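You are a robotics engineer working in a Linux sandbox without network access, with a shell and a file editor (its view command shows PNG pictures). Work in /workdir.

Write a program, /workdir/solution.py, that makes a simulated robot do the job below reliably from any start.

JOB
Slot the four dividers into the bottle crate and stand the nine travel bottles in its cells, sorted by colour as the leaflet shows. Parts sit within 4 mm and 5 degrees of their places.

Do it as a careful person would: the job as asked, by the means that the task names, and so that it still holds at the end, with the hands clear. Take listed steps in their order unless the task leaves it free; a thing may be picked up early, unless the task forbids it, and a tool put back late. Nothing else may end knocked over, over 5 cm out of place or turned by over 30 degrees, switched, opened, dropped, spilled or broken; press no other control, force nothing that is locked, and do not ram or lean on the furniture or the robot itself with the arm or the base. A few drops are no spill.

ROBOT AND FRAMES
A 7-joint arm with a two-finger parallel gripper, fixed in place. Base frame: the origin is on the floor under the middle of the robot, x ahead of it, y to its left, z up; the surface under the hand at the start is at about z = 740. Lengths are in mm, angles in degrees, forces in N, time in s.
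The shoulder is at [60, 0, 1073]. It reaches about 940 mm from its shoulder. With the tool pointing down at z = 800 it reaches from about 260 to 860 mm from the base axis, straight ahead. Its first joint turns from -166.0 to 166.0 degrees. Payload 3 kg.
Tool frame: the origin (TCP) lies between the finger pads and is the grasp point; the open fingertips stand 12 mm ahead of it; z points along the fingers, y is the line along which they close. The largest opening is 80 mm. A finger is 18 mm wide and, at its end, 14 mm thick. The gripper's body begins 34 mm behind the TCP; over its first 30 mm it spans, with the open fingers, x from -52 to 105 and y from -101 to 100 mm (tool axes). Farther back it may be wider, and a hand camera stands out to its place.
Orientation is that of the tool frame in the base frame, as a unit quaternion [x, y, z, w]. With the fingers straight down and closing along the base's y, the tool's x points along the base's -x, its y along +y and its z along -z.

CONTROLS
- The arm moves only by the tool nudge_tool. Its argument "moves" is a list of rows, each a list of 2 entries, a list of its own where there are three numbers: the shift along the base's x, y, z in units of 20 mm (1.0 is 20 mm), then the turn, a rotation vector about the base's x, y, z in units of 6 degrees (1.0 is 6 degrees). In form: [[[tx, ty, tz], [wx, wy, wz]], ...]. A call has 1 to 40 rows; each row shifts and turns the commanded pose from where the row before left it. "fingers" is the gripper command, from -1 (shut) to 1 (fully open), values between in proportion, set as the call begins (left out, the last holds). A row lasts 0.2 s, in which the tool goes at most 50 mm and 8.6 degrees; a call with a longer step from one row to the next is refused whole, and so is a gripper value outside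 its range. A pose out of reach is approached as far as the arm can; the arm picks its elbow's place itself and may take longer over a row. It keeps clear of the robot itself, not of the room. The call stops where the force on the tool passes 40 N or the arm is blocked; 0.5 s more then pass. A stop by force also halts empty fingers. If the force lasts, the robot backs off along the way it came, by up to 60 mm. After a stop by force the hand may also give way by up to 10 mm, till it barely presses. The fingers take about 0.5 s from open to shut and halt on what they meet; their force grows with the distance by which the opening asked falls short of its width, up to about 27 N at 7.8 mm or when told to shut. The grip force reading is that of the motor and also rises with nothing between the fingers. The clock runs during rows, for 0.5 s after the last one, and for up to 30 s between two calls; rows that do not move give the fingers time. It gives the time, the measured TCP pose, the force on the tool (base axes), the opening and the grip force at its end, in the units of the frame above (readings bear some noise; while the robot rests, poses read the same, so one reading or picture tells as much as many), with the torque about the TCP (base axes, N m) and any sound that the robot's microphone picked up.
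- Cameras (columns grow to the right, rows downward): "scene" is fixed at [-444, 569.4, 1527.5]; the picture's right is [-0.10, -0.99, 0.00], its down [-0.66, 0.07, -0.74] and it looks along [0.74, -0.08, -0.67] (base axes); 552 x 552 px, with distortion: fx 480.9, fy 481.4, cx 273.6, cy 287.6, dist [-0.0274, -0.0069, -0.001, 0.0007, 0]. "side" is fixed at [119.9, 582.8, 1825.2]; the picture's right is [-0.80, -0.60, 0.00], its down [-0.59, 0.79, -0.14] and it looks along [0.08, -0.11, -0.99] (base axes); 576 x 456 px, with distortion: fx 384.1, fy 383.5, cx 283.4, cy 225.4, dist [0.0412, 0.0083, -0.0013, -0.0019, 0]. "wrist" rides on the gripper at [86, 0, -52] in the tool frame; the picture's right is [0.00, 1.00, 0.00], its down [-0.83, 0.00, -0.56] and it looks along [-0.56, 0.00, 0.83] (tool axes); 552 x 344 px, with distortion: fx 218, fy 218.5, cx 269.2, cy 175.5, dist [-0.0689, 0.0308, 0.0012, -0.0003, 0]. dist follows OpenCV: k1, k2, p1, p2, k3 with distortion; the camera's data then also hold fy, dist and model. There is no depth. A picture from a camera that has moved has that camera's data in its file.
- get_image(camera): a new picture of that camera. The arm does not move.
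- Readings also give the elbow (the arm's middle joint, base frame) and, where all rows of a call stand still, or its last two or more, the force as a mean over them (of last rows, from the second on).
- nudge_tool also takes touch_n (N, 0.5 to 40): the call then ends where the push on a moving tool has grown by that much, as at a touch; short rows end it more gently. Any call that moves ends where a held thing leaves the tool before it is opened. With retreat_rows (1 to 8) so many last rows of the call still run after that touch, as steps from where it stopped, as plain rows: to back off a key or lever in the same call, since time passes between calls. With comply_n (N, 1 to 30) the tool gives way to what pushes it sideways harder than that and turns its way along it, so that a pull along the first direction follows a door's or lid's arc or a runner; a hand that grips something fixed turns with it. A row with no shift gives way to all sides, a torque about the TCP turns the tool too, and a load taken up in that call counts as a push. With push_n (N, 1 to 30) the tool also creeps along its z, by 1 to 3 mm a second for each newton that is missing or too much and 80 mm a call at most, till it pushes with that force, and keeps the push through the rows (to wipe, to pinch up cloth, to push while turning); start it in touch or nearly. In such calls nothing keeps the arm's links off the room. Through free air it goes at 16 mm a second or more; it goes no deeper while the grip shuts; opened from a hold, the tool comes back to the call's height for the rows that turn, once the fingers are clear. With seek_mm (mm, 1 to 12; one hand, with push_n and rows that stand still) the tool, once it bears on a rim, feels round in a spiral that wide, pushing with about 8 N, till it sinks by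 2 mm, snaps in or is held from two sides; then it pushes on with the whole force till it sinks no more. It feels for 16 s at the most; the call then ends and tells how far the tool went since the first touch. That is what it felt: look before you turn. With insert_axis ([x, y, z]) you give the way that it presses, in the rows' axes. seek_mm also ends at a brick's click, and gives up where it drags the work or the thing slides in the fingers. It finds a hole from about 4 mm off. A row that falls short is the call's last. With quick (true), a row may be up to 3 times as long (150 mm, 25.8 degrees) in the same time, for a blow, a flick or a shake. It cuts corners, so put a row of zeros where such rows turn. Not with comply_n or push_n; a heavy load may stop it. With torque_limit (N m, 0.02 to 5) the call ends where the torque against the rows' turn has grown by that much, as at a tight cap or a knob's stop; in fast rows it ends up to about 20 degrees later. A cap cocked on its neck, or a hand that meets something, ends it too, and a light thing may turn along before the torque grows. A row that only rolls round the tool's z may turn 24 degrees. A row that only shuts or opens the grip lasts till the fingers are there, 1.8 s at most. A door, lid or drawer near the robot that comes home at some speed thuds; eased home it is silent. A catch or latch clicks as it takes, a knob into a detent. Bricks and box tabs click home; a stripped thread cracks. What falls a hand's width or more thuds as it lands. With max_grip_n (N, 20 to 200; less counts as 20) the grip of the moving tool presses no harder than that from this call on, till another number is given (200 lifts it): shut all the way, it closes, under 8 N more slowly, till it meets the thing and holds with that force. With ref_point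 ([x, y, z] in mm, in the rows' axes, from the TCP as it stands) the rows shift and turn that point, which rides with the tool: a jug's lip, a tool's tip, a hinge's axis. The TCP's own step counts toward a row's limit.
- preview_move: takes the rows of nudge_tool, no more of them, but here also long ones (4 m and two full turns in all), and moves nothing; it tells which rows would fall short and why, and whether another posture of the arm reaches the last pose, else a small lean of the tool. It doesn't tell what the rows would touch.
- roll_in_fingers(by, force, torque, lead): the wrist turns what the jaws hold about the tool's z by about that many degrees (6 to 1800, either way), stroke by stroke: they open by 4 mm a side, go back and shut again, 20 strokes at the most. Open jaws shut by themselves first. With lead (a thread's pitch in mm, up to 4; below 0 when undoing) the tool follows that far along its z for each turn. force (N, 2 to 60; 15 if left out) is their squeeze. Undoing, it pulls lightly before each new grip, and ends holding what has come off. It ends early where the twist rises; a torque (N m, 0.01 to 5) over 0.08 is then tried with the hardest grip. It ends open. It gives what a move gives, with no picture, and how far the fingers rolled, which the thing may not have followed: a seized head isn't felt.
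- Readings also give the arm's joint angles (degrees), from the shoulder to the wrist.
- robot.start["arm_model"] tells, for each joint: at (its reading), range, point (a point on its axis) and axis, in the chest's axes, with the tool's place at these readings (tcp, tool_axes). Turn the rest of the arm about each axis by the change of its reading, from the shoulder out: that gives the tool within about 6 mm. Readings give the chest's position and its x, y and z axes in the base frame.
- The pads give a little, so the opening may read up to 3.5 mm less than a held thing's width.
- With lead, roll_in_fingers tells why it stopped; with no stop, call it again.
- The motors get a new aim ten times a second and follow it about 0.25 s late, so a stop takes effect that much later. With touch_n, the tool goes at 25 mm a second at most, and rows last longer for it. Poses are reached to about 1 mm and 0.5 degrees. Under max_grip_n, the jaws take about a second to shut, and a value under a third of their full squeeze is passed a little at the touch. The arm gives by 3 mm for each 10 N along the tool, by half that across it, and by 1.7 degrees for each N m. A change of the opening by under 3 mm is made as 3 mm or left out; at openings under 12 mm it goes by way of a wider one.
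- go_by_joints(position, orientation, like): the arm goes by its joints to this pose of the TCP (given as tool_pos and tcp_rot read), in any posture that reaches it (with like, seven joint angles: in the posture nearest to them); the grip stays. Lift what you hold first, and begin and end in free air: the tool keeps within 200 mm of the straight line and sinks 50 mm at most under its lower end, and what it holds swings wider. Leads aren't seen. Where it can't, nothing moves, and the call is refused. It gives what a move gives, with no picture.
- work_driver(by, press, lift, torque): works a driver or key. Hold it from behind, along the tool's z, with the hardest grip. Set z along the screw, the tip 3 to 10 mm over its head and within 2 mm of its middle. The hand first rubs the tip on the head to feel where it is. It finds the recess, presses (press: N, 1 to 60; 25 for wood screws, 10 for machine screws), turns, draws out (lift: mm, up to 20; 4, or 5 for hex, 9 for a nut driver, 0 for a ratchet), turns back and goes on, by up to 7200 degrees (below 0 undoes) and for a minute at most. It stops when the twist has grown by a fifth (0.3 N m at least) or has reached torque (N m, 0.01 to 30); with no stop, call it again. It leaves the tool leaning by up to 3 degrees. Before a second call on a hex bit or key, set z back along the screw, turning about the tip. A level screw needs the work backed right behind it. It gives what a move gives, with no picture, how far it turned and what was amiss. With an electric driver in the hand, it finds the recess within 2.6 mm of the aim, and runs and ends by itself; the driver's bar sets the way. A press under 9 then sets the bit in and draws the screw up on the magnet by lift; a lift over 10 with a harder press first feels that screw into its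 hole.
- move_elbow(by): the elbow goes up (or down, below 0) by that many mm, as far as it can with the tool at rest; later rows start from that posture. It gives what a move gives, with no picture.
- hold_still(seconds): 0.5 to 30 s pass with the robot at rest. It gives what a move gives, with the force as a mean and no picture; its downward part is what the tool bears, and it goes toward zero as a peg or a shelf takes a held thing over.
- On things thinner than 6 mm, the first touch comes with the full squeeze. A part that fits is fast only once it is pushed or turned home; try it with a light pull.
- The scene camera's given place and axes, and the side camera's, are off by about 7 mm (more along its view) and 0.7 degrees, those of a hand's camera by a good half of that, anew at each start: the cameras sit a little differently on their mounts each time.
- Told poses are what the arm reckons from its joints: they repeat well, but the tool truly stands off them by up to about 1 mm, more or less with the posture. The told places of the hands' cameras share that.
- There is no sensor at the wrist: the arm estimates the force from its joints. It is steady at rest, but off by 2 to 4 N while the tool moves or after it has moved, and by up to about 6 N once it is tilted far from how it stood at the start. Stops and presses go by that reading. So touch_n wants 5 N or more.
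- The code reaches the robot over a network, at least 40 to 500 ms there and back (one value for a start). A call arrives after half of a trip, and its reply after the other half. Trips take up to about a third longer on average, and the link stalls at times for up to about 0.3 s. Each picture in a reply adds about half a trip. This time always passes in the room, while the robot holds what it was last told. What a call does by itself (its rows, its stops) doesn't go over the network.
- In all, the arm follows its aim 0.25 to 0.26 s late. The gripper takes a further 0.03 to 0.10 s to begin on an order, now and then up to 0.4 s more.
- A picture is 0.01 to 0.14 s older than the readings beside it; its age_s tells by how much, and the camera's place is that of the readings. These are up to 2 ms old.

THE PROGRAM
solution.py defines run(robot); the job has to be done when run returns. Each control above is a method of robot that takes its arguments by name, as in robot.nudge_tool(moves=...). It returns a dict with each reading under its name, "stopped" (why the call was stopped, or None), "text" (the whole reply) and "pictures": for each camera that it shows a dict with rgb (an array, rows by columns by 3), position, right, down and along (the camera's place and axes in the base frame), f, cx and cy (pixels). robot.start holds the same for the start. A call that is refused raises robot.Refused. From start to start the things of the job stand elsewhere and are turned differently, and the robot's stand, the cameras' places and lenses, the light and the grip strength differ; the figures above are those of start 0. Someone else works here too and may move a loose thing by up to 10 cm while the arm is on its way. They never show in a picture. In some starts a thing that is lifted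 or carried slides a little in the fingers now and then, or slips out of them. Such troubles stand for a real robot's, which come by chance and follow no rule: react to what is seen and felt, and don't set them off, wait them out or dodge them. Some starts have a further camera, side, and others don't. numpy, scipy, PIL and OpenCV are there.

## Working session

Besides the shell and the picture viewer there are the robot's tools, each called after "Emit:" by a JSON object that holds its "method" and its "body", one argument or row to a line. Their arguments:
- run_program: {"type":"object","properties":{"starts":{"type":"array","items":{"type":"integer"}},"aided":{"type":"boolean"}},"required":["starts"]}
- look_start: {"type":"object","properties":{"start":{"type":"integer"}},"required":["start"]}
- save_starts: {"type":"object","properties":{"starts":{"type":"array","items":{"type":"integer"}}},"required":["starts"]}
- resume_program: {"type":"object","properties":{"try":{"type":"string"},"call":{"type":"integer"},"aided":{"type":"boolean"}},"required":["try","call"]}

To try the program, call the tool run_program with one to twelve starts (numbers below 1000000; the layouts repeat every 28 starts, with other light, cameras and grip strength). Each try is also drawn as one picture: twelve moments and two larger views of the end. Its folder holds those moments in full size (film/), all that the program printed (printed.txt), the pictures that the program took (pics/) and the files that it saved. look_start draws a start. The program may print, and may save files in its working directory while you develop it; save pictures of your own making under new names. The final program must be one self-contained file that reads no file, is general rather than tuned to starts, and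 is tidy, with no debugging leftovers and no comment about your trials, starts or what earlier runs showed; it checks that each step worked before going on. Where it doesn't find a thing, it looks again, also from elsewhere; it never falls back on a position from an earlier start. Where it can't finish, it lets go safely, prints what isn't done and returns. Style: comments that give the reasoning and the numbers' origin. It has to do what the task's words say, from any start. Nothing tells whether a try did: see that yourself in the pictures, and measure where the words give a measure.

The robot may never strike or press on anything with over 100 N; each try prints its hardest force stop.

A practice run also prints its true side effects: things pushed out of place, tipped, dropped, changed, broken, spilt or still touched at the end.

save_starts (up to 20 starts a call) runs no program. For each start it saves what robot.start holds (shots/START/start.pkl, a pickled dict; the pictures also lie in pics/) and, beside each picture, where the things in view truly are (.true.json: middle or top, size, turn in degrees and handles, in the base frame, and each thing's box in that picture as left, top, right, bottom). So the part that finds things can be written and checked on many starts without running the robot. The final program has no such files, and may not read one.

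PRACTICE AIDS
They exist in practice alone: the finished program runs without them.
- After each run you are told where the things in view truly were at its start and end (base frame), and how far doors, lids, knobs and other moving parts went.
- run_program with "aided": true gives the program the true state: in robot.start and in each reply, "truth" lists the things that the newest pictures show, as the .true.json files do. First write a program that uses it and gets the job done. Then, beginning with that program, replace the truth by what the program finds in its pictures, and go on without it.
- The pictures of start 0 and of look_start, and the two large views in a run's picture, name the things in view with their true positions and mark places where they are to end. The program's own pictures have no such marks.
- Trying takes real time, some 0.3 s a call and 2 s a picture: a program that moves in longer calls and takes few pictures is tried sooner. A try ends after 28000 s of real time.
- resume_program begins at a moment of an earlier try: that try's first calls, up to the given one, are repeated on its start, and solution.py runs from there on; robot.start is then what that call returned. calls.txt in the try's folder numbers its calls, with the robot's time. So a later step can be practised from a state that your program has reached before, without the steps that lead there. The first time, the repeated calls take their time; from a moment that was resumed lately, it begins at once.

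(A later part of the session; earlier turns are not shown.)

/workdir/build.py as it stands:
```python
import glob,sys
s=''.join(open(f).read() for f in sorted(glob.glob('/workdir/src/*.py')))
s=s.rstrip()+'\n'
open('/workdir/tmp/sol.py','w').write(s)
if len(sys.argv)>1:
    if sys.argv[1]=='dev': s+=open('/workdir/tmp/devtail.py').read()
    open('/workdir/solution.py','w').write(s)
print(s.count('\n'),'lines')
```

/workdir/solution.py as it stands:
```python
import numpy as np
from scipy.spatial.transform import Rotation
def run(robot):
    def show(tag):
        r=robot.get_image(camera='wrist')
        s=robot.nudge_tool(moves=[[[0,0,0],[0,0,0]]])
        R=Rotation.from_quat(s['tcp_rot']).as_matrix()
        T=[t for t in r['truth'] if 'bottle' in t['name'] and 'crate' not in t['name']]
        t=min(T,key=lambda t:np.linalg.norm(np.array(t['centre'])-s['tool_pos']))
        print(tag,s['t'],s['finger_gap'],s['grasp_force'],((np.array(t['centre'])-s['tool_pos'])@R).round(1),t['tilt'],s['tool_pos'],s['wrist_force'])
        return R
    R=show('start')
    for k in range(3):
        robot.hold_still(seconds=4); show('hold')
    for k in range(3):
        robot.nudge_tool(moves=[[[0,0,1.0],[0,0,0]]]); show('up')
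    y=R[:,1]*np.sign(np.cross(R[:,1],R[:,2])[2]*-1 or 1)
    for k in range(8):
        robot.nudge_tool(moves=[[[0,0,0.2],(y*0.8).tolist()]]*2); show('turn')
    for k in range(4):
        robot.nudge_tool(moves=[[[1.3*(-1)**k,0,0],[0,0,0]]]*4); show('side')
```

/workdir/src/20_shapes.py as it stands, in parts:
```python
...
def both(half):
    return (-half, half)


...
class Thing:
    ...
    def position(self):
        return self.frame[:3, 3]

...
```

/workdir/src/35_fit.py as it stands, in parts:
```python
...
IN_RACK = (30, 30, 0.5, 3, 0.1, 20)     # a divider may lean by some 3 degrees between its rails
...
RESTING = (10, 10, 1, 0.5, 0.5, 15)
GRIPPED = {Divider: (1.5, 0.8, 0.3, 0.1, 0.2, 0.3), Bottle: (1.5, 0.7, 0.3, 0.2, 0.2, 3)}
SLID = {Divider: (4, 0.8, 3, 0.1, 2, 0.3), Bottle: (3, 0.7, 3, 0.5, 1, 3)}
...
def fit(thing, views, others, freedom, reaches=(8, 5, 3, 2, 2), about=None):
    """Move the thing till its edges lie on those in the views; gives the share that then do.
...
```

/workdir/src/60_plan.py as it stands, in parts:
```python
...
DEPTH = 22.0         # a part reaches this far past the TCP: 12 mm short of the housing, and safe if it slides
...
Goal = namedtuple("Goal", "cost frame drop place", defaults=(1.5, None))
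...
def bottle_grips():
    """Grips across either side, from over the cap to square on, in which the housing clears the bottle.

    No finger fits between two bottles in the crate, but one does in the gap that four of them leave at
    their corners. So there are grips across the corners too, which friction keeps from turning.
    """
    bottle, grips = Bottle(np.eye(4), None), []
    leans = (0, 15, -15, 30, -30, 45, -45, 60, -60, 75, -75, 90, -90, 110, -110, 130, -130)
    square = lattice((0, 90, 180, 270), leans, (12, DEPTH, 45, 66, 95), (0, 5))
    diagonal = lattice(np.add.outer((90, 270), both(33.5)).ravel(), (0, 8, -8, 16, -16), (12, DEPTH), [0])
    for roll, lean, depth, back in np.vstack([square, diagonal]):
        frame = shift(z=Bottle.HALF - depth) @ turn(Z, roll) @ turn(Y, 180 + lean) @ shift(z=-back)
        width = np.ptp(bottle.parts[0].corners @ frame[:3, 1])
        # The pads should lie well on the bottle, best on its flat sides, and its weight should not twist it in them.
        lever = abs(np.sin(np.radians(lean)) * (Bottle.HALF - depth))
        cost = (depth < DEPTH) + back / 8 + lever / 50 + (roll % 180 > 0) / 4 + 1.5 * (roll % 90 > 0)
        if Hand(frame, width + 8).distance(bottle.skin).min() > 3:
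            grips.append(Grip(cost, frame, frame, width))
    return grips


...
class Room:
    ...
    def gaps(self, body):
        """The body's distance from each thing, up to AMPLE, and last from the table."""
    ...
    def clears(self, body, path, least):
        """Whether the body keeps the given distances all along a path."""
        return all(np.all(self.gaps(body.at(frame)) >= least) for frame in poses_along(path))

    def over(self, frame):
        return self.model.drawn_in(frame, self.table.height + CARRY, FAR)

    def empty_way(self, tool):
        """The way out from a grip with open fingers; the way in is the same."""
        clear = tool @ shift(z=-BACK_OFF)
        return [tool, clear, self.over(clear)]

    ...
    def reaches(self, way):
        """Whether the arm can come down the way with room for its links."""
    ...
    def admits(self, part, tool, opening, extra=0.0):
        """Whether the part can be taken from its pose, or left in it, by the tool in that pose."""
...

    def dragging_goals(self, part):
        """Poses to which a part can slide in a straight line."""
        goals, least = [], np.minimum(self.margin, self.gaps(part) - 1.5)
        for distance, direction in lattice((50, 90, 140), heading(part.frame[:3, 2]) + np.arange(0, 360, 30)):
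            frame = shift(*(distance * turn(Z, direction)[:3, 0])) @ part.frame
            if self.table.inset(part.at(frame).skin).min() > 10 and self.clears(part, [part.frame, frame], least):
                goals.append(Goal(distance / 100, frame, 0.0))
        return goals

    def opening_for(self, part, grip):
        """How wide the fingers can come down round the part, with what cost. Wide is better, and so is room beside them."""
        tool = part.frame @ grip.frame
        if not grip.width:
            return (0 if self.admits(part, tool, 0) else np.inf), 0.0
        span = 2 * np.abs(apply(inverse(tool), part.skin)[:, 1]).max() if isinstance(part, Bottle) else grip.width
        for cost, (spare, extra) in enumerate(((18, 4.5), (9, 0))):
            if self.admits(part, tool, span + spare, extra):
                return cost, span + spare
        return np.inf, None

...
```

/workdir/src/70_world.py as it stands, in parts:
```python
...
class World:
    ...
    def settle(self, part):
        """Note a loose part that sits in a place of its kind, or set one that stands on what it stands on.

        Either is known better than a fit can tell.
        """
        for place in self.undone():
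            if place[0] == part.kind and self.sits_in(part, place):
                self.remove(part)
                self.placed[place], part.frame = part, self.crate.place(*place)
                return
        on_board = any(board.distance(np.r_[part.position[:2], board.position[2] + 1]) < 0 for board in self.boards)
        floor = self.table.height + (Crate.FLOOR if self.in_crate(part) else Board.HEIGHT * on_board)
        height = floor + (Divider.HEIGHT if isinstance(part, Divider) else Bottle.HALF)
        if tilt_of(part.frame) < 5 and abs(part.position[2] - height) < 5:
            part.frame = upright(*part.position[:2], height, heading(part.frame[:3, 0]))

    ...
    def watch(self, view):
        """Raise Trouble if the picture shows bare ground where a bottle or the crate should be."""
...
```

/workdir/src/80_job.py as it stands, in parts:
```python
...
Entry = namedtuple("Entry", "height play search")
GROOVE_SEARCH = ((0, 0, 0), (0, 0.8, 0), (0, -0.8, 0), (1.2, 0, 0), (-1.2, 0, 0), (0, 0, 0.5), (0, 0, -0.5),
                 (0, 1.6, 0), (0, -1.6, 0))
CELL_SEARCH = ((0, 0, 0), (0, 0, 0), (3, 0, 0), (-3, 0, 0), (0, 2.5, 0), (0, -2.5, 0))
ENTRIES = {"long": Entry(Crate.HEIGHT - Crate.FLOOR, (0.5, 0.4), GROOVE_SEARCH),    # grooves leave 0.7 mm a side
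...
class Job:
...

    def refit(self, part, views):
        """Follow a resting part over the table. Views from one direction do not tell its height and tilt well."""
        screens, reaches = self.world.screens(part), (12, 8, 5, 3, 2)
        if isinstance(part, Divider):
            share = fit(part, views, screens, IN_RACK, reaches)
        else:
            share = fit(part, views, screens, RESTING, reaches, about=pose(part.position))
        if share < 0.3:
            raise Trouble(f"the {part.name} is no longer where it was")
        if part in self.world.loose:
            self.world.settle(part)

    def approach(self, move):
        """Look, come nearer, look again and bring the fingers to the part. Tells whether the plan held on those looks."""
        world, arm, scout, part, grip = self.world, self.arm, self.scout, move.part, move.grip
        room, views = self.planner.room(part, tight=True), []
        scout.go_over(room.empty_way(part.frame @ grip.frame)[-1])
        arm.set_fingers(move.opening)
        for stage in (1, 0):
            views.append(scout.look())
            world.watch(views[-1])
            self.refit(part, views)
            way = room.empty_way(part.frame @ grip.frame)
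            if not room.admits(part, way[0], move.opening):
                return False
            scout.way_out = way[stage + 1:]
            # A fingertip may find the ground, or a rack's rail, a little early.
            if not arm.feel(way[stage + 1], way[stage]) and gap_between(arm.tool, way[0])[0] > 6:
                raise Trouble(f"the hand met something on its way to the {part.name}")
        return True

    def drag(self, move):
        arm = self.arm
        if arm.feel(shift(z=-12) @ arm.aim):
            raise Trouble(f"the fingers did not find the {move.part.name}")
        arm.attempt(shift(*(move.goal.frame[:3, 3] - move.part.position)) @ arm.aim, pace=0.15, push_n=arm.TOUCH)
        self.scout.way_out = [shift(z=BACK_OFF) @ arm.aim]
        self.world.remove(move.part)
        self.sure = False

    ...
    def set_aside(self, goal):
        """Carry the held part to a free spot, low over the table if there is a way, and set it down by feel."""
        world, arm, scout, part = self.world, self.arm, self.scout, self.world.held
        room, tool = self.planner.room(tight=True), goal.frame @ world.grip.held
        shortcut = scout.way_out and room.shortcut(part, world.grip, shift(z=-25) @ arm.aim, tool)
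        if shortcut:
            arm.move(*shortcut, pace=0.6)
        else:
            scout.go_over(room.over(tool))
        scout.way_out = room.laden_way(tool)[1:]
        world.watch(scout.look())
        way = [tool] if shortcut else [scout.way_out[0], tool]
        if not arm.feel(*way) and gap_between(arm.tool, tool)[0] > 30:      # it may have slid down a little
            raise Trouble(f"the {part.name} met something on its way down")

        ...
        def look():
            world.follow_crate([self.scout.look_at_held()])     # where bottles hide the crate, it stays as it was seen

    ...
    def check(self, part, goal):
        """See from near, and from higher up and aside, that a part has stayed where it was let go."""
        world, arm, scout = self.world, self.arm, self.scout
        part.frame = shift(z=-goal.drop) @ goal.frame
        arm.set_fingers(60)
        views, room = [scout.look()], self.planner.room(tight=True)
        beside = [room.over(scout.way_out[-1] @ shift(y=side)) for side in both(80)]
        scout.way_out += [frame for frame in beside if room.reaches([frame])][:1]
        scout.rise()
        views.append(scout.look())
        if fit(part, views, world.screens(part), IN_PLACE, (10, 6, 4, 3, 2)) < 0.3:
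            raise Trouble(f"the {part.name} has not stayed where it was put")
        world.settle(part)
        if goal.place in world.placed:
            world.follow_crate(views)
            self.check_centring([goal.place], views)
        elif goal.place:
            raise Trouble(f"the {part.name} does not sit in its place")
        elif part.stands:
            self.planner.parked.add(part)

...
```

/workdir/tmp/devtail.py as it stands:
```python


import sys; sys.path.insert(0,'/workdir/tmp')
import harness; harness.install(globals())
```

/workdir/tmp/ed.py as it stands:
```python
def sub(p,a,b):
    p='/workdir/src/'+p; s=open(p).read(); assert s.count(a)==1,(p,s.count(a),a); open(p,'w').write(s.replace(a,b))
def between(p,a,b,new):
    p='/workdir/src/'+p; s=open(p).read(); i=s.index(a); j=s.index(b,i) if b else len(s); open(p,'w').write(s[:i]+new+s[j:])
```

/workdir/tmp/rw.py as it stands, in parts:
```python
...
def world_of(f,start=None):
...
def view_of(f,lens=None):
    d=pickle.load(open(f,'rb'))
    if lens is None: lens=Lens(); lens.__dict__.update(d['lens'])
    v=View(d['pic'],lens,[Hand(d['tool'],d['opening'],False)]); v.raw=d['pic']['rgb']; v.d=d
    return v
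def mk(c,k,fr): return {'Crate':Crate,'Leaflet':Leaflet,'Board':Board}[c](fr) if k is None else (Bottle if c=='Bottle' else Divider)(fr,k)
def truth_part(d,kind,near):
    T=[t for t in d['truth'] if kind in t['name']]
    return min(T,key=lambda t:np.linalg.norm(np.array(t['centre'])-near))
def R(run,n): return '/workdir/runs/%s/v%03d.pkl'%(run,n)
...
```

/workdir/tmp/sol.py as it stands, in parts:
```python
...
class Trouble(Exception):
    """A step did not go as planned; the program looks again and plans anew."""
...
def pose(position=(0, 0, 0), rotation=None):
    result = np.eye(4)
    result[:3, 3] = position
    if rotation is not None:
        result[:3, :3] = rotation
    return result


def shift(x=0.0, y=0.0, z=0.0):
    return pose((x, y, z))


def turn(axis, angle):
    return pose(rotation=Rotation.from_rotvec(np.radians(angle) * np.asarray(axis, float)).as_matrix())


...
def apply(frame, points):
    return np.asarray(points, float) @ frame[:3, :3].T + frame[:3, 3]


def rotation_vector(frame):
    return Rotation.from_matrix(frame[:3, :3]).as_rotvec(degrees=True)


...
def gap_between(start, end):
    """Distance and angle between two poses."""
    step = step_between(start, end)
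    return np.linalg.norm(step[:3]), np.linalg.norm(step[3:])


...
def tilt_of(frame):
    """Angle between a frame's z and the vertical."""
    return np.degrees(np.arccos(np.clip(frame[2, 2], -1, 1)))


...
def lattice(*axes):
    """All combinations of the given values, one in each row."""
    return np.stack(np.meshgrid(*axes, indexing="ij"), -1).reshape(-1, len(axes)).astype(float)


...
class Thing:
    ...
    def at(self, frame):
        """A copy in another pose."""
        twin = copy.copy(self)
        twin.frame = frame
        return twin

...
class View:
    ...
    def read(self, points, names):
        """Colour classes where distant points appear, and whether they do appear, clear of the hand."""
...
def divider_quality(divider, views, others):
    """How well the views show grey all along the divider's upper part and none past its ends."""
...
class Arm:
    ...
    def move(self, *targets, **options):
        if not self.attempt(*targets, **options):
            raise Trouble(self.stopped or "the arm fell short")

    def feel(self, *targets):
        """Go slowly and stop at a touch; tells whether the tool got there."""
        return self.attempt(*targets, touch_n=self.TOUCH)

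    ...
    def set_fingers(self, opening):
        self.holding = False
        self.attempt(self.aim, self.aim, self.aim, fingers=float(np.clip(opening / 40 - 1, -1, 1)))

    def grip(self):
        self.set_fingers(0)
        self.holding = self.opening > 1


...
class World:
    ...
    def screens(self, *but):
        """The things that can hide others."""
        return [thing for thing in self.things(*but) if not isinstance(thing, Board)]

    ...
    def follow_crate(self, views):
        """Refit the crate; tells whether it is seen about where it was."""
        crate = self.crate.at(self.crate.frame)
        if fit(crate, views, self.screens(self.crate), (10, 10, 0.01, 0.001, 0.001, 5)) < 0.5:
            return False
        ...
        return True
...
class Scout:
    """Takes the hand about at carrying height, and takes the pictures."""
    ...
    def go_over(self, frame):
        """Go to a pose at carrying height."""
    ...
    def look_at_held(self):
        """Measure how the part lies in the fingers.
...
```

View /workdir/tmp/a.png

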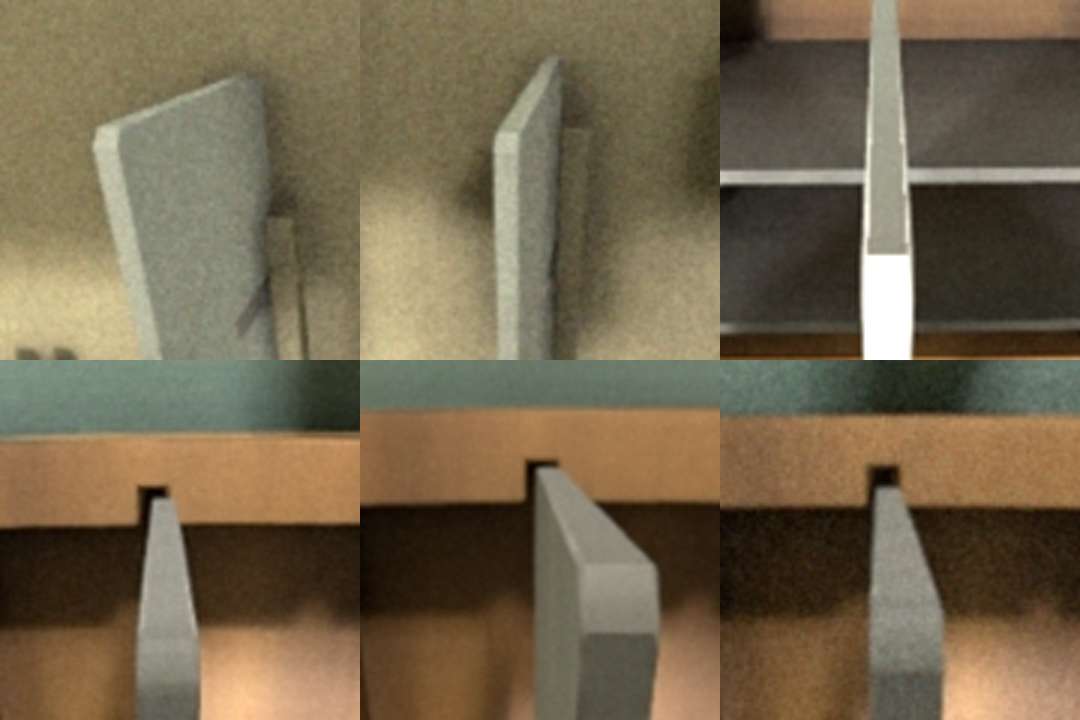

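```bash
cd /workdir/tmp; cat > a8.py <<'E'
from rw import *
import re,os,sol
class A: pass
def chain(run,ns,err=(0,0,0)):
    out=[]; held=None
    for n in ns:
        w,d=world_of(R(run,n)); p=mk(*d['held'])
        if held is None: held=inverse(p.frame)@d['tool']@shift(*err)
        w.held=p; w.grip=Grip(0,held,held,3); arm=A(); arm.tool=d['tool']; arm.opening=d['opening']; arm.robot=A(); arm.robot.get_image=lambda camera:{'pictures':{'wrist':d['pic']}}
        sc=Scout(arm,w,None); v=sc.look_at_held(); held=w.grip.held; w.follow_crate([v])
        t=truth_part(d,p.kind,p.position); c=[t for t in d['truth'] if 'crate' in t['name']]
        e=apply(p.frame,(0,0,-35))-t['centre']-(apply(w.crate.frame,(0,0,27))-c[0]['centre'])
        out.append(np.r_[e@d['tool'][:3,:3],rotation_vector(inverse(p.frame)@d['tool']@turn(Y,180))[1] if 0 else 0][:3].round(1))
    return out
for g in [(1.5, 0.8, 0.3, 0.1, 0.2, 0.3),(3, 0.8, 0.3, 0.1, 0.2, 0.3),(3, 0.8, 0.8, 0.1, 0.2, 0.3)]:
  GRIPPED[Divider]=g; print(g)
  for run,ns in (('013_start25',(78,79,80,82,83)),('013_start12',(40,41,42,43)),('013_start3',(44,45,46)),('013_start6',(51,52,53,54)),('011_start1',(40,41,42,43))):
    for err in ((0,0,0),(4,0,0),(-4,0,0)):
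        print(run,err,*chain(run,ns,err))
E
python3 a8.py
```

```text
(1.5, 0.8, 0.3, 0.1, 0.2, 0.3)
013_start25 (0, 0, 0) [ 2.5 -1.3 -3. ] [ 0.6 -0.3 -3.2] [ 0.9  0.1 -3.2] [ 0.6 -0.3 -3. ] [ 0.8 -0.5 -3.3]
013_start25 (4, 0, 0) [ 0.5 -1.  -0.7] [-0.3 -0.3 -0.7] [ 0.1  0.1 -0.7] [-0.3 -0.3 -0.5] [ 0.2 -0.5 -0.7]
013_start25 (-4, 0, 0) [ 0.5 -1.  -0.7] [-0.3 -0.3 -0.7] [ 0.1  0.1 -0.7] [-0.3 -0.3 -0.5] [ 0.2 -0.5 -0.7]
013_start12 (0, 0, 0) [ 0.2 -0.1  0.3] [-0.2 -0.1 -0.4] [0.1 0.1 0.1] [ 0.1 -0.4 -0.5]
013_start12 (4, 0, 0) [-3.2 -0.1  0.3] [-0.4 -0.1 -0.4] [0.  0.1 0.1] [ 0.  -0.4 -0.4]
013_start12 (-4, 0, 0) [ 3.9 -0.1  0.3] [ 2.1 -0.2 -0.5] [ 0.1  0.1 -0. ] [ 0.1 -0.4 -0.5]
013_start3 (0, 0, 0) [-0.4 -0.5 -0.4] [ 0.1 -1.1 -0. ] [-0.3 -0.6  0.1]
013_start3 (4, 0, 0) [-0.4 -0.6 -0.5] [-0.3 -1.2 -0.1] [-0.7 -0.6  0.1]
013_start3 (-4, 0, 0) [-0.4 -0.6 -0.5] [-0.3 -1.2 -0.1] [-0.7 -0.6  0.1]
013_start6 (0, 0, 0) [-0.7 -0.5  1.1] [-0.2 -0.2  0. ] [-0.2 -0.4  0.8] [-0.2 -0.4  0.1]
013_start6 (4, 0, 0) [-0.9 -0.5  1.1] [-0.2 -0.2  0.1] [-0.2 -0.4  0.8] [-0.2 -0.4  0.2]
013_start6 (-4, 0, 0) [ 3.1 -0.6  1.1] [-0.1 -0.2  0. ] [-0.2 -0.5  0.8] [-0.2 -0.4  0.1]
011_start1 (0, 0, 0) [ 1.2 -0.1 -0.3] [0.3 0.1 0.9] [0.3 0.  0.3] [ 0.8 -0.6 -0.8]
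011_start1 (4, 0, 0) [-2.2 -0.1 -0.3] [0.2 0.1 1. ] [0.2 0.  0.3] [ 0.7 -0.6 -0.7]
011_start1 (-4, 0, 0) [ 1.4 -0.1 -0.3] [0.4 0.1 0.9] [0.3 0.  0.2] [ 0.7 -0.6 -0.8]
(3, 0.8, 0.3, 0.1, 0.2, 0.3)
013_start25 (0, 0, 0) [ 1.4 -1.   0.5] [-0.7 -0.1  0.4] [-0.3  0.3  0.3] [-0.6 -0.1  0.5] [-0.3 -0.4  0.2]
013_start25 (4, 0, 0) [ 0.2 -0.8  0.4] [-0.7 -0.1  0.3] [-0.3  0.3  0.2] [-0.6 -0.1  0.4] [-0.3 -0.4  0.2]
013_start25 (-4, 0, 0) [ 0.5 -1.  -0.7] [-0.3 -0.3 -0.7] [ 0.1  0.1 -0.7] [-0.3 -0.3 -0.5] [ 0.2 -0.5 -0.7]
013_start12 (0, 0, 0) [ 0.2 -0.1  0.3] [-0.3 -0.1 -0.4] [0.1 0.1 0.1] [ 0.1 -0.4 -0.5]
013_start12 (4, 0, 0) [-2.  -0.1  0.3] [-0.3 -0.1 -0.4] [0.1 0.1 0.1] [ 0.1 -0.4 -0.4]
013_start12 (-4, 0, 0) [ 3.9 -0.1  0.3] [-0.2 -0.2 -0.4] [0.1 0.1 0. ] [ 0.1 -0.4 -0.5]
013_start3 (0, 0, 0) [-0.1 -0.5 -0.4] [ 0.1 -1.1 -0. ] [-0.3 -0.6  0.1]
013_start3 (4, 0, 0) [-1.5 -0.5 -0.4] [ 0.1 -1.1 -0. ] [-0.4 -0.6  0.1]
013_start3 (-4, 0, 0) [-0.4 -0.6 -0.5] [ 0.3 -1.2 -0.4] [-0.2 -0.6 -0.4]
013_start6 (0, 0, 0) [-0.8 -0.5  1.1] [-0.2 -0.2  0. ] [-0.2 -0.4  0.8] [-0.2 -0.4  0.2]
013_start6 (4, 0, 0) [-0.8 -0.5  1.1] [-0.2 -0.2  0. ] [-0.2 -0.5  0.8] [-0.2 -0.4  0.2]
013_start6 (-4, 0, 0) [ 1.7 -0.5  1.1] [-0.2 -0.2  0. ] [-0.2 -0.4  0.8] [-0.2 -0.4  0.2]
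011_start1 (0, 0, 0) [ 1.3 -0.1 -0.3] [0.3 0.1 0.9] [0.3 0.  0.3] [ 0.9 -0.6 -0.8]
011_start1 (4, 0, 0) [-1.2 -0.1 -0.3] [0.3 0.1 0.9] [ 0.3 -0.   0.3] [ 0.9 -0.6 -0.8]
011_start1 (-4, 0, 0) [ 1.3 -0.1 -0.3] [0.4 0.1 0.9] [0.3 0.  0.2] [ 0.9 -0.6 -0.8]
(3, 0.8, 0.8, 0.1, 0.2, 0.3)
013_start25 (0, 0, 0) [ 1.5 -0.9 -0.4] [-0.4 -0.1 -0.2] [-0.2  0.2 -0. ] [-0.5 -0.2  0.2] [-0.2 -0.4 -0. ]
013_start25 (4, 0, 0) [ 1.5 -0.9 -0.4] [-0.5 -0.1 -0.1] [-0.2  0.2 -0. ] [-0.5 -0.1  0.2] [-0.2 -0.4  0. ]
013_start25 (-4, 0, 0) [ 0.5 -1.  -0.7] [-0.4 -0.2 -0.3] [-0.2  0.2 -0.1] [-0.5 -0.2  0.2] [-0.2 -0.4  0. ]
013_start12 (0, 0, 0) [ 0.2 -0.1  0.3] [-0.2 -0.1 -0.5] [ 0.1  0.1 -0.2] [ 0.1 -0.4 -0.7]
013_start12 (4, 0, 0) [-2.  -0.1  0.3] [-0.3 -0.1 -0.5] [ 0.1  0.1 -0.1] [ 0.1 -0.4 -0.6]
013_start12 (-4, 0, 0) [ 3.9 -0.1  0.3] [-0.2 -0.2 -0.6] [ 0.2  0.1 -0.2] [ 0.2 -0.4 -0.7]
013_start3 (0, 0, 0) [ 0.  -0.5 -0.8] [ 0.2 -1.2 -0.2] [-0.3 -0.6 -0.1]
013_start3 (4, 0, 0) [-1.4 -0.5 -0.6] [ 0.1 -1.1 -0.1] [-0.3 -0.6 -0.1]
013_start3 (-4, 0, 0) [-0.4 -0.6 -0.5] [-0.3 -1.2  0.1] [-0.8 -0.6  0.4]
013_start6 (0, 0, 0) [-0.7 -0.5  0.8] [-0.1 -0.2 -0.4] [-0.  -0.4  0.2] [ 0.  -0.4 -0.5]
013_start6 (4, 0, 0) [-0.8 -0.5  0.9] [-0.1 -0.2 -0.4] [-0.1 -0.4  0.3] [-0.  -0.4 -0.4]
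013_start6 (-4, 0, 0) [ 1.7 -0.5  0.8] [-0.1 -0.2 -0.5] [-0.  -0.4  0.2] [ 0.  -0.4 -0.5]
011_start1 (0, 0, 0) [ 1.3 -0.1 -0.5] [0.5 0.1 0.4] [ 0.5  0.  -0.4] [ 1.1 -0.6 -1.4]
011_start1 (4, 0, 0) [-1.1 -0.1 -0.5] [0.5 0.1 0.4] [ 0.5  0.  -0.4] [ 1.1 -0.6 -1.4]
011_start1 (-4, 0, 0) [ 1.4 -0.1 -0.6] [0.5 0.1 0.3] [ 0.5  0.  -0.4] [ 1.1 -0.6 -1.4]
```

```bash
cd /workdir/tmp; cat > a9.py <<'E'
from rw import *
import re
for run in ('013_start25','013_start12','013_start3','013_start6','011_start1','010_start0','010_start2','012_start25'):
    L=open('/workdir/runs/%s/trace.txt'%run).read().split('\n'); out=[]
    for i,l in enumerate(L):
        m=re.search(r"MOVE .*?\) (long|short) \[(.*?)\]",l)
        if not m: continue
        ns=[int(re.search(r'fit v(\d+)',x)[1]) for x in L[i+1:i+3] if 'fit v' in x]
        views=[]; p=None
        for n in ns:
            w,d=world_of(R(run,n)); views.append(view_of(R(run,n)))
            q=min((t for t in w.loose if t.kind==m[1]),key=lambda t:np.linalg.norm(t.position-np.array(m[2].split(),float)))
            p=p or q; sc=w.screens(q)
            s=fit(p,views,sc,IN_RACK,(12,8,5,3,2)); t=truth_part(d,m[1],p.position)
            out.append('%s%d s%.2f q%.2f e%.0f t%.0f/%d'%(m[1][0],n,s,divider_quality(p,views,sc),np.linalg.norm(apply(p.frame,(0,0,-35))-t['centre']),tilt_of(p.frame),t['tilt']))
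    print(run,' | '.join(out))
E
python3 a9.py
```

```text
013_start25 l34 s0.96 q0.41 e2 t0/0 | l35 s0.94 q0.47 e2 t0/0 | l42 s0.92 q0.66 e2 t0/0 | l43 s0.96 q0.55 e2 t0/0 | s56 s0.74 q0.58 e4 t5/3 | s57 s0.57 q0.38 e4 t8/3 | s62 s0.57 q-0.12 e36 t3/4 | s63 s0.44 q0.12 e35 t3/4 | s76 s0.71 q0.66 e5 t3/4 | s77 s0.67 q0.67 e6 t2/4
013_start12 l23 s0.87 q0.29 e3 t1/0 | l24 s0.95 q0.46 e2 t0/0 | l30 s0.96 q0.50 e1 t0/0 | l31 s0.94 q0.54 e2 t0/0 | s38 s0.99 q0.77 e4 t0/0 | s39 s0.97 q0.59 e2 t0/0 | s47 s1.00 q0.55 e1 t1/3 | s48 s0.85 q0.52 e2 t3/3
013_start3 l25 s1.00 q0.43 e1 t0/0 | l26 s0.81 q0.47 e1 t0/0 | l34 s0.93 q0.53 e1 t1/0 | l35 s0.90 q0.49 e1 t1/0 | s42 s0.93 q0.10 e15 t1/3 | s43 s0.92 q0.57 e1 t3/3 | s49 s1.00 q0.68 e1 t0/0 | s50 s0.88 q0.62 e1 t0/0
013_start6 l25 s0.92 q0.43 e3 t0/0 | l26 s0.90 q0.51 e1 t0/0 | l34 s0.94 q0.45 e3 t1/0 | l35 s0.93 q0.39 e1 t1/0 | s43 s0.93 q0.51 e4 t0/3 | s44 s0.80 q0.46 e1 t3/3 | s49 s0.93 q0.64 e1 t1/0 | s50 s0.97 q0.60 e1 t0/0
011_start1 l20 s0.94 q0.62 e3 t1/0 | l21 s0.85 q0.46 e0 t0/0 | l29 s0.88 q0.48 e3 t1/0 | l30 s0.88 q0.53 e1 t1/0 | s38 s0.97 q0.77 e6 t0/3 | s39 s0.88 q0.57 e0 t3/3 | s46 s0.83 q0.51 e1 t5/4 | s47 s0.93 q0.52 e1 t5/4
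010_start0 l20 s0.98 q0.30 e1 t0/0 | l21 s0.98 q0.50 e1 t0/0 | l26 s0.95 q0.61 e1 t0/0 | l27 s0.98 q0.47 e1 t0/0 | s35 s0.97 q0.77 e7 t0/3 | s36 s0.77 q0.61 e1 t3/3 | s50 s1.00 q0.51 e2 t0/0 | s51 s0.98 q0.57 e1 t0/0
010_start2 l20 s0.98 q0.47 e3 t0/0 | l21 s0.95 q0.51 e2 t0/0 | l29 s0.98 q0.57 e3 t1/0 | l30 s0.95 q0.56 e2 t1/0 | s38 s1.00 q0.69 e2 t2/3 | s39 s0.96 q0.62 e2 t3/3 | s47 s0.99 q0.76 e5 t1/3 | s48 s0.80 q0.57 e2 t2/3
012_start25 l35 s0.92 q0.41 e2 t0/0 | l36 s0.91 q0.54 e2 t0/0 | l44 s0.94 q0.64 e2 t0/0 | l45 s0.94 q0.53 e2 t0/0 | s53 s0.99 q0.76 e6 t2/0 | s54 s0.89 q0.58 e2 t0/0 | s61 s0.75 q0.59 e5 t5/2 | s62 s0.55 q0.54 e5 t6/2
```

```bash
cd /workdir/tmp; cat > e2.py <<'E'
from ed import *
sub('35_fit.py',"GRIPPED = {Divider: (1.5, 0.8, 0.3, 0.1, 0.2, 0.3),","GRIPPED = {Divider: (3, 0.8, 0.8, 0.1, 0.2, 0.3),")
sub('60_plan.py',"leans, (12, DEPTH, 45, 66, 95), (0, 5))","leans, (12, DEPTH, 32, 45, 66, 95), (0, 5))")
between('60_plan.py','    def dragging_goals','    def opening_for','''    def dragging_goals(self, part):
        """Poses to which a part can slide in a straight line, best where the housing then has room all round."""
        goals, least = [], np.minimum(self.margin, self.gaps(part) - 1.5)
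        inset = min(10, self.table.inset(part.skin).min() - 2)
        high = np.vstack([skin for skin, low in zip(self.skins, self.is_ground) if not low])
        for distance, direction in lattice((50, 90, 140, 200, 270), range(0, 360, 10)):
            moved = part.at(shift(*(distance * turn(Z, direction)[:3, 0])) @ part.frame)
            if self.table.inset(moved.skin).min() > inset and self.clears(part, [part.frame, moved.frame], least):
                room = np.linalg.norm((high - moved.position)[:, :2], axis=1).min()
                goals.append(Goal(distance / 100 - min(room, 120) / 20, moved.frame, 0.0))
        return goals

''')
sub('60_plan.py','''    def empty_way(self, tool):''','''    def beside(self, frame):
        """A pose at carrying height from which the camera sees the sides of what the fingers point at."""
        poses = (self.over(frame @ shift(y=side)) for side in (80, -80))
        return next((aside for aside in poses if self.reaches([aside])), self.over(frame))

    def empty_way(self, tool):''')
sub('70_world.py',"        if tilt_of(part.frame) < 5 and abs(part.position[2] - height) < 5:","        if tilt_of(part.frame) < (10 if isinstance(part, Divider) else 5) and abs(part.position[2] - height) < 5:")
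between('80_job.py','GROOVE_SEARCH =','CELL_SEARCH =','''GROOVE_SEARCH = ((0, 0, 0), *lattice([0], both(0.8), [0]), *lattice(both(1.2), (0, 0.8, -0.8), [0]),
                 *lattice([0], [0], both(0.5)), *lattice([0], both(1.6), [0]), *lattice(both(2.4), [0], [0]))
''')
between('80_job.py','    def refit(','    def drag(','''    def refit(self, part, views):
        """Follow a resting part over the table. A few views do not tell its height and tilt well."""
        screens, divider = self.world.screens(part), isinstance(part, Divider)
        freedom, about = (IN_RACK, None) if divider else (RESTING, pose(part.position))
        fit(part, views, screens, freedom, (12, 8, 5, 3, 2), about)
        still_there = fit(part.at(part.frame), views[-1:], screens, freedom, (2,), about) > 0.3
        if not still_there or divider and divider_quality(part, views, screens) < 0.2:
            raise Trouble(f"the {part.name} is no longer where it was")
        if part in self.world.loose:
            self.world.settle(part)

    def approach(self, move):
        """Look from aside, look from near and bring the fingers to the part. Tells whether the plan held on those looks."""
        world, arm, scout, part, grip = self.world, self.arm, self.scout, move.part, move.grip
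        room, views = self.planner.room(part, tight=True), []
        scout.go_over(room.beside(room.empty_way(part.frame @ grip.frame)[1]))
        arm.set_fingers(move.opening)
        for stage in (1, 0):
            views.append(scout.look())
            world.watch(views[-1])
            self.refit(part, views)
            way = room.empty_way(part.frame @ grip.frame)
            if not room.admits(part, way[0], move.opening):
                return False
            arm.move(way[stage + 1])
            scout.way_out = way[stage + 1:]
            # A fingertip may find the ground, or a rack's rail, a little early.
            if not arm.feel(way[stage]) and gap_between(arm.tool, way[0])[0] > 6:
                raise Trouble(f"the hand met something on its way to the {part.name}")
        return True

''')
sub('80_job.py','''        if shortcut:
            arm.move(*shortcut, pace=0.6)''','''        if shortcut:
            scout.way_out = []
            arm.move(*shortcut, pace=0.3)''')
sub('80_job.py','''        views, room = [scout.look()], self.planner.room(tight=True)
        beside = [room.over(scout.way_out[-1] @ shift(y=side)) for side in both(80)]
        scout.way_out += [frame for frame in beside if room.reaches([frame])][:1]
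''','''        views = [scout.look()]
        scout.way_out.append(self.planner.room(tight=True).beside(scout.way_out[-1]))
''')
E
python3 e2.py; cd ..; python3 build.py; cd tmp; time python3 psim.py 013_start3 013_start3:86 013_start3:103 013_start25 013_start6
```

```text
2089 lines
013_start3 o*[c0.1 w52/70 z44 l29/14 high] p_[c98.6 w0/0 z0 l0/0 10s] p_[c1.5 w52/70 z35 l16/14 sc] p*[c2.1 w52/70 z38 l44/45 sc] l1[c0.1 w3/21 z-22 l0/0] l-1[c3.1 w3/21 z-22 l0/0] s1[c0.1 w3/21 z-22 l0/0] s-1[c0.1 w3/21 z-22 l0/0] p1[c0.3 w52/70 z44 l0/0] p-1[c0.1 w30/48 z44 l0/0] p0[c0.3 w52/70 z44 l0/0] t1[c0.1 w30/48 z44 l0/0] t-1[c0.1 w30/48 z44 l0/0] t0[c2.8 w48/66 z54 l0/0 3s] o1[c0.1 w30/48 z44 l0/0] o-1[c0.1 w30/48 z44 l0/0] o0[c2.8 w48/66 z54 l0/0 4s]
013_start3 p_[c98.6 w0/0 z0 l0/0 17s] p_[c1.5 w52/70 z35 l16/14 high] p*[c2.1 w52/70 z38 l44/45 sc] p0[c0.9 w52/70 z49 l0/0] t1[c0.1 w30/48 z44 l0/0] t-1[c0.1 w30/48 z44 l0/0] t0[c2.8 w48/66 z54 l0/0] o1[c0.1 w30/48 z44 l0/0] o-1[c0.1 w30/48 z44 l0/0] o0[c2.8 w48/66 z54 l0/0 3s]
013_start3 p_[c97.8 w0/0 z0 l0/0 13s] p_[c1.5 w52/70 z35 l16/14 high] p*[c2.1 w52/70 z38 l44/45 sc] p0[c0.9 w52/70 z49 l0/0] t1[c0.1 w30/48 z44 l0/0] t-1[c0.1 w30/48 z44 l0/0] t0[c2.8 w48/66 z54 l0/0 3s] o1[c0.1 w30/48 z44 l0/0] o-1[c0.1 w30/48 z44 l0/0] o0[c2.8 w48/66 z54 l0/0 4s]
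013_start25 t_[c0.7 w52/70 z21 l4/0 high] l1[c0.1 w3/21 z-22 l0/0 4s] l-1[c17.3 w3/21 z-22 l15/9 4s] s1[c0.1 w3/21 z-22 l0/0] s-1[c0.1 w3/21 z-22 l0/0] p1[c0.1 w30/48 z44 l0/0] p-1[c0.1 w30/48 z44 l0/0] p_[c-0.5 w30/48 z0 l1/0 sc] p*[c1.6 w30/48 z48 l44/45 sc] p0[c0.3 w52/70 z44 l0/0] t1[c0.1 w30/48 z44 l0/0] t-1[c0.1 w30/48 z44 l0/0] t*[c0.7 w52/70 z38 l44/45 sc] t0[c2.8 w48/66 z54 l0/0] o1[c0.1 w30/47 z44 l0/0] o-1[c0.1 w30/48 z44 l0/0] o0[c2.8 w48/66 z54 l0/0 3s]
013_start6 t_[c-0.5 w52/70 z0 l26/14 high] l1[c0.1 w3/21 z-22 l0/0] l-1[c0.1 w3/21 z-22 l0/0] s1[c0.1 w3/21 z-22 l0/0] s-1[c0.1 w3/21 z-22 l0/0] p1[c1.4 w52/69 z49 l15/14] p-1[c0.1 w30/48 z44 l0/0] p0[c0.3 w52/70 z44 l0/0] t1[c0.1 w30/48 z44 l0/0] t-1[c3.9 w48/66 z54 l15/15 d4] t*[c0.2 w52/70 z38 l44/45 sc] t0[c2.8 w48/66 z54 l0/0 3s] o1[c0.1 w30/48 z44 l0/0] o-1[c0.1 w30/48 z44 l0/0] o_[c-1.2 w52/70 z0 l30/14 sc] o*[c0.2 w52/70 z38 l44/45 sc] o0[c2.8 w48/66 z54 l0/0 3s]
real	1m46.446s
user	1m46.626s
sys	0m0.099s
```

```bash
cd /workdir; python3 build.py final; python3 -c "import solution"
```

```text
2089 lines
```

Emit:
{"method": "run_program", "body": {
  "starts": [122,135]
}}

```text
start 122: the program ran to its end; ended at 908 s after 517 calls; force stops 0; side effects: none; picture: runs/015_start122/film.png
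truly, at the start (base frame, mm): long divider middle [130.0, 708.0, 783.0], turned -44.0 degrees; short divider middle [43.0, 617.0, 783.0], turned -44.0 degrees; long divider middle [116.0, 636.0, 783.0], turned -44.0 degrees; short divider middle [29.0, 544.0, 783.0], turned -44.0 degrees; pink travel bottle middle [489.0, 203.0, 814.0], turned 134.0 degrees; pink travel bottle middle [331.0, 187.0, 814.0], turned 91.0 degrees; pink travel bottle middle [564.0, 226.0, 814.0], turned -122.0 degrees; teal travel bottle middle [486.0, 288.0, 814.0], turned 60.0 degrees; teal travel bottle middle [583.0, 117.0, 814.0], turned 62.0 degrees; teal travel bottle middle [426.0, 115.0, 814.0], turned -47.0 degrees; orange travel bottle middle [492.0, 78.0, 814.0], turned 110.0 degrees; orange travel bottle middle [584.0, 311.0, 806.0], turned -64.0 degrees; orange travel bottle middle [413.0, 204.0, 814.0], turned -29.0 degrees; bottle crate middle [286.0, 385.0, 767.0], turned -45.0 degrees; leaflet middle [584.0, 550.0, 873.0], turned -54.0 degrees; parts board middle [491.0, 180.0, 744.0], turned -45.0 degrees
truly, at the end (base frame, mm): long divider middle [301.0, 400.0, 784.0], turned 135.0 degrees; short divider middle [308.0, 365.0, 784.0], turned -135.0 degrees; long divider middle [272.0, 372.0, 784.0], turned 135.0 degrees; short divider middle [265.0, 408.0, 784.0], turned -135.0 degrees; pink travel bottle middle [243.0, 430.0, 815.0], turned -45.0 degrees; pink travel bottle middle [273.0, 458.0, 815.0], turned 132.0 degrees; pink travel bottle middle [214.0, 401.0, 815.0], turned -45.0 degrees; teal travel bottle middle [286.0, 388.0, 815.0], turned -45.0 degrees; teal travel bottle middle [257.0, 358.0, 815.0], turned -43.0 degrees; teal travel bottle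 middle [315.0, 415.0, 815.0], turned 133.0 degrees; orange travel bottle middle [302.0, 315.0, 815.0], turned -46.0 degrees; orange travel bottle middle [357.0, 372.0, 815.0], turned 135.0 degrees; orange travel bottle middle [329.0, 342.0, 815.0], turned 135.0 degrees; bottle crate middle [286.0, 386.0, 767.0], turned -45.0 degrees; leaflet middle [584.0, 550.0, 873.0], turned -54.0 degrees; parts board middle [76.0, 622.0, 751.0], turned -43.0 degrees
Looking again: the long divider does not sit in its place.
Looking again: the long divider does not sit in its place.
Looking again: the part slipped out of the fingers.
Looking again: the part slipped out of the fingers.

start 135: the program ran to its end; ended at 949 s after 550 calls; force stops 0; side effects: none; picture: runs/015_start135/film.png
truly, at the start (base frame, mm): long divider middle [527.0, 427.0, 783.0], turned -77.0 degrees; short divider middle [404.0, 398.0, 783.0], turned -77.0 degrees; long divider middle [476.0, 374.0, 783.0], turned -77.0 degrees; short divider middle [353.0, 345.0, 783.0], turned -77.0 degrees; pink travel bottle middle [458.0, -206.0, 814.0], turned -94.0 degrees; pink travel bottle middle [324.0, -132.0, 814.0], turned -88.0 degrees; pink travel bottle middle [472.0, -321.0, 814.0], turned -105.0 degrees; teal travel bottle middle [531.0, -136.0, 814.0], turned -95.0 degrees; teal travel bottle middle [407.0, -294.0, 814.0], turned 147.0 degrees; teal travel bottle middle [346.0, -223.0, 814.0], turned -93.0 degrees; orange travel bottle middle [324.0, -315.0, 814.0], turned -137.0 degrees; orange travel bottle middle [558.0, -244.0, 814.0], turned -34.0 degrees; orange travel bottle middle [439.0, -136.0, 814.0], turned -99.0 degrees; parts board middle [440.0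, 386.0, 751.0], turned -77.0 degrees; bottle crate middle [425.0, 70.0, 767.0], turned -90.0 degrees
truly, at the end (base frame, mm): long divider middle [405.0, 71.0, 784.0], turned 90.0 degrees; short divider middle [425.0, 101.0, 784.0], turned -180.0 degrees; long divider middle [445.0, 71.0, 784.0], turned 90.0 degrees; short divider middle [425.0, 40.0, 784.0], turned -180.0 degrees; pink travel bottle middle [384.0, 132.0, 815.0], turned -88.0 degrees; pink travel bottle middle [465.0, 131.0, 815.0], turned -90.0 degrees; pink travel bottle middle [424.0, 131.0, 815.0], turned 90.0 degrees; teal travel bottle middle [385.0, 69.0, 815.0], turned -87.0 degrees; teal travel bottle middle [425.0, 71.0, 815.0], turned -89.0 degrees; teal travel bottle middle [466.0, 70.0, 815.0], turned 88.0 degrees; orange travel bottle middle [426.0, 9.0, 815.0], turned 88.0 degrees; orange travel bottle middle [386.0, 8.0, 815.0], turned -89.0 degrees; orange travel bottle middle [464.0, 10.0, 815.0], turned 88.0 degrees; bottle crate middle [425.0, 70.0, 767.0], turned -90.0 degrees; leaflet middle [762.0, -35.0, 873.0], turned -88.0 degrees; parts board middle [433.0, 384.0, 751.0], turned -77.0 degrees
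Looking again: the crate is no longer where it was.
Looking again: the crate is no longer where it was.
```

```bash
cd /workdir; cp solution.py tmp/final_015.py; python3 build.py dev
```

```text
2093 lines
```

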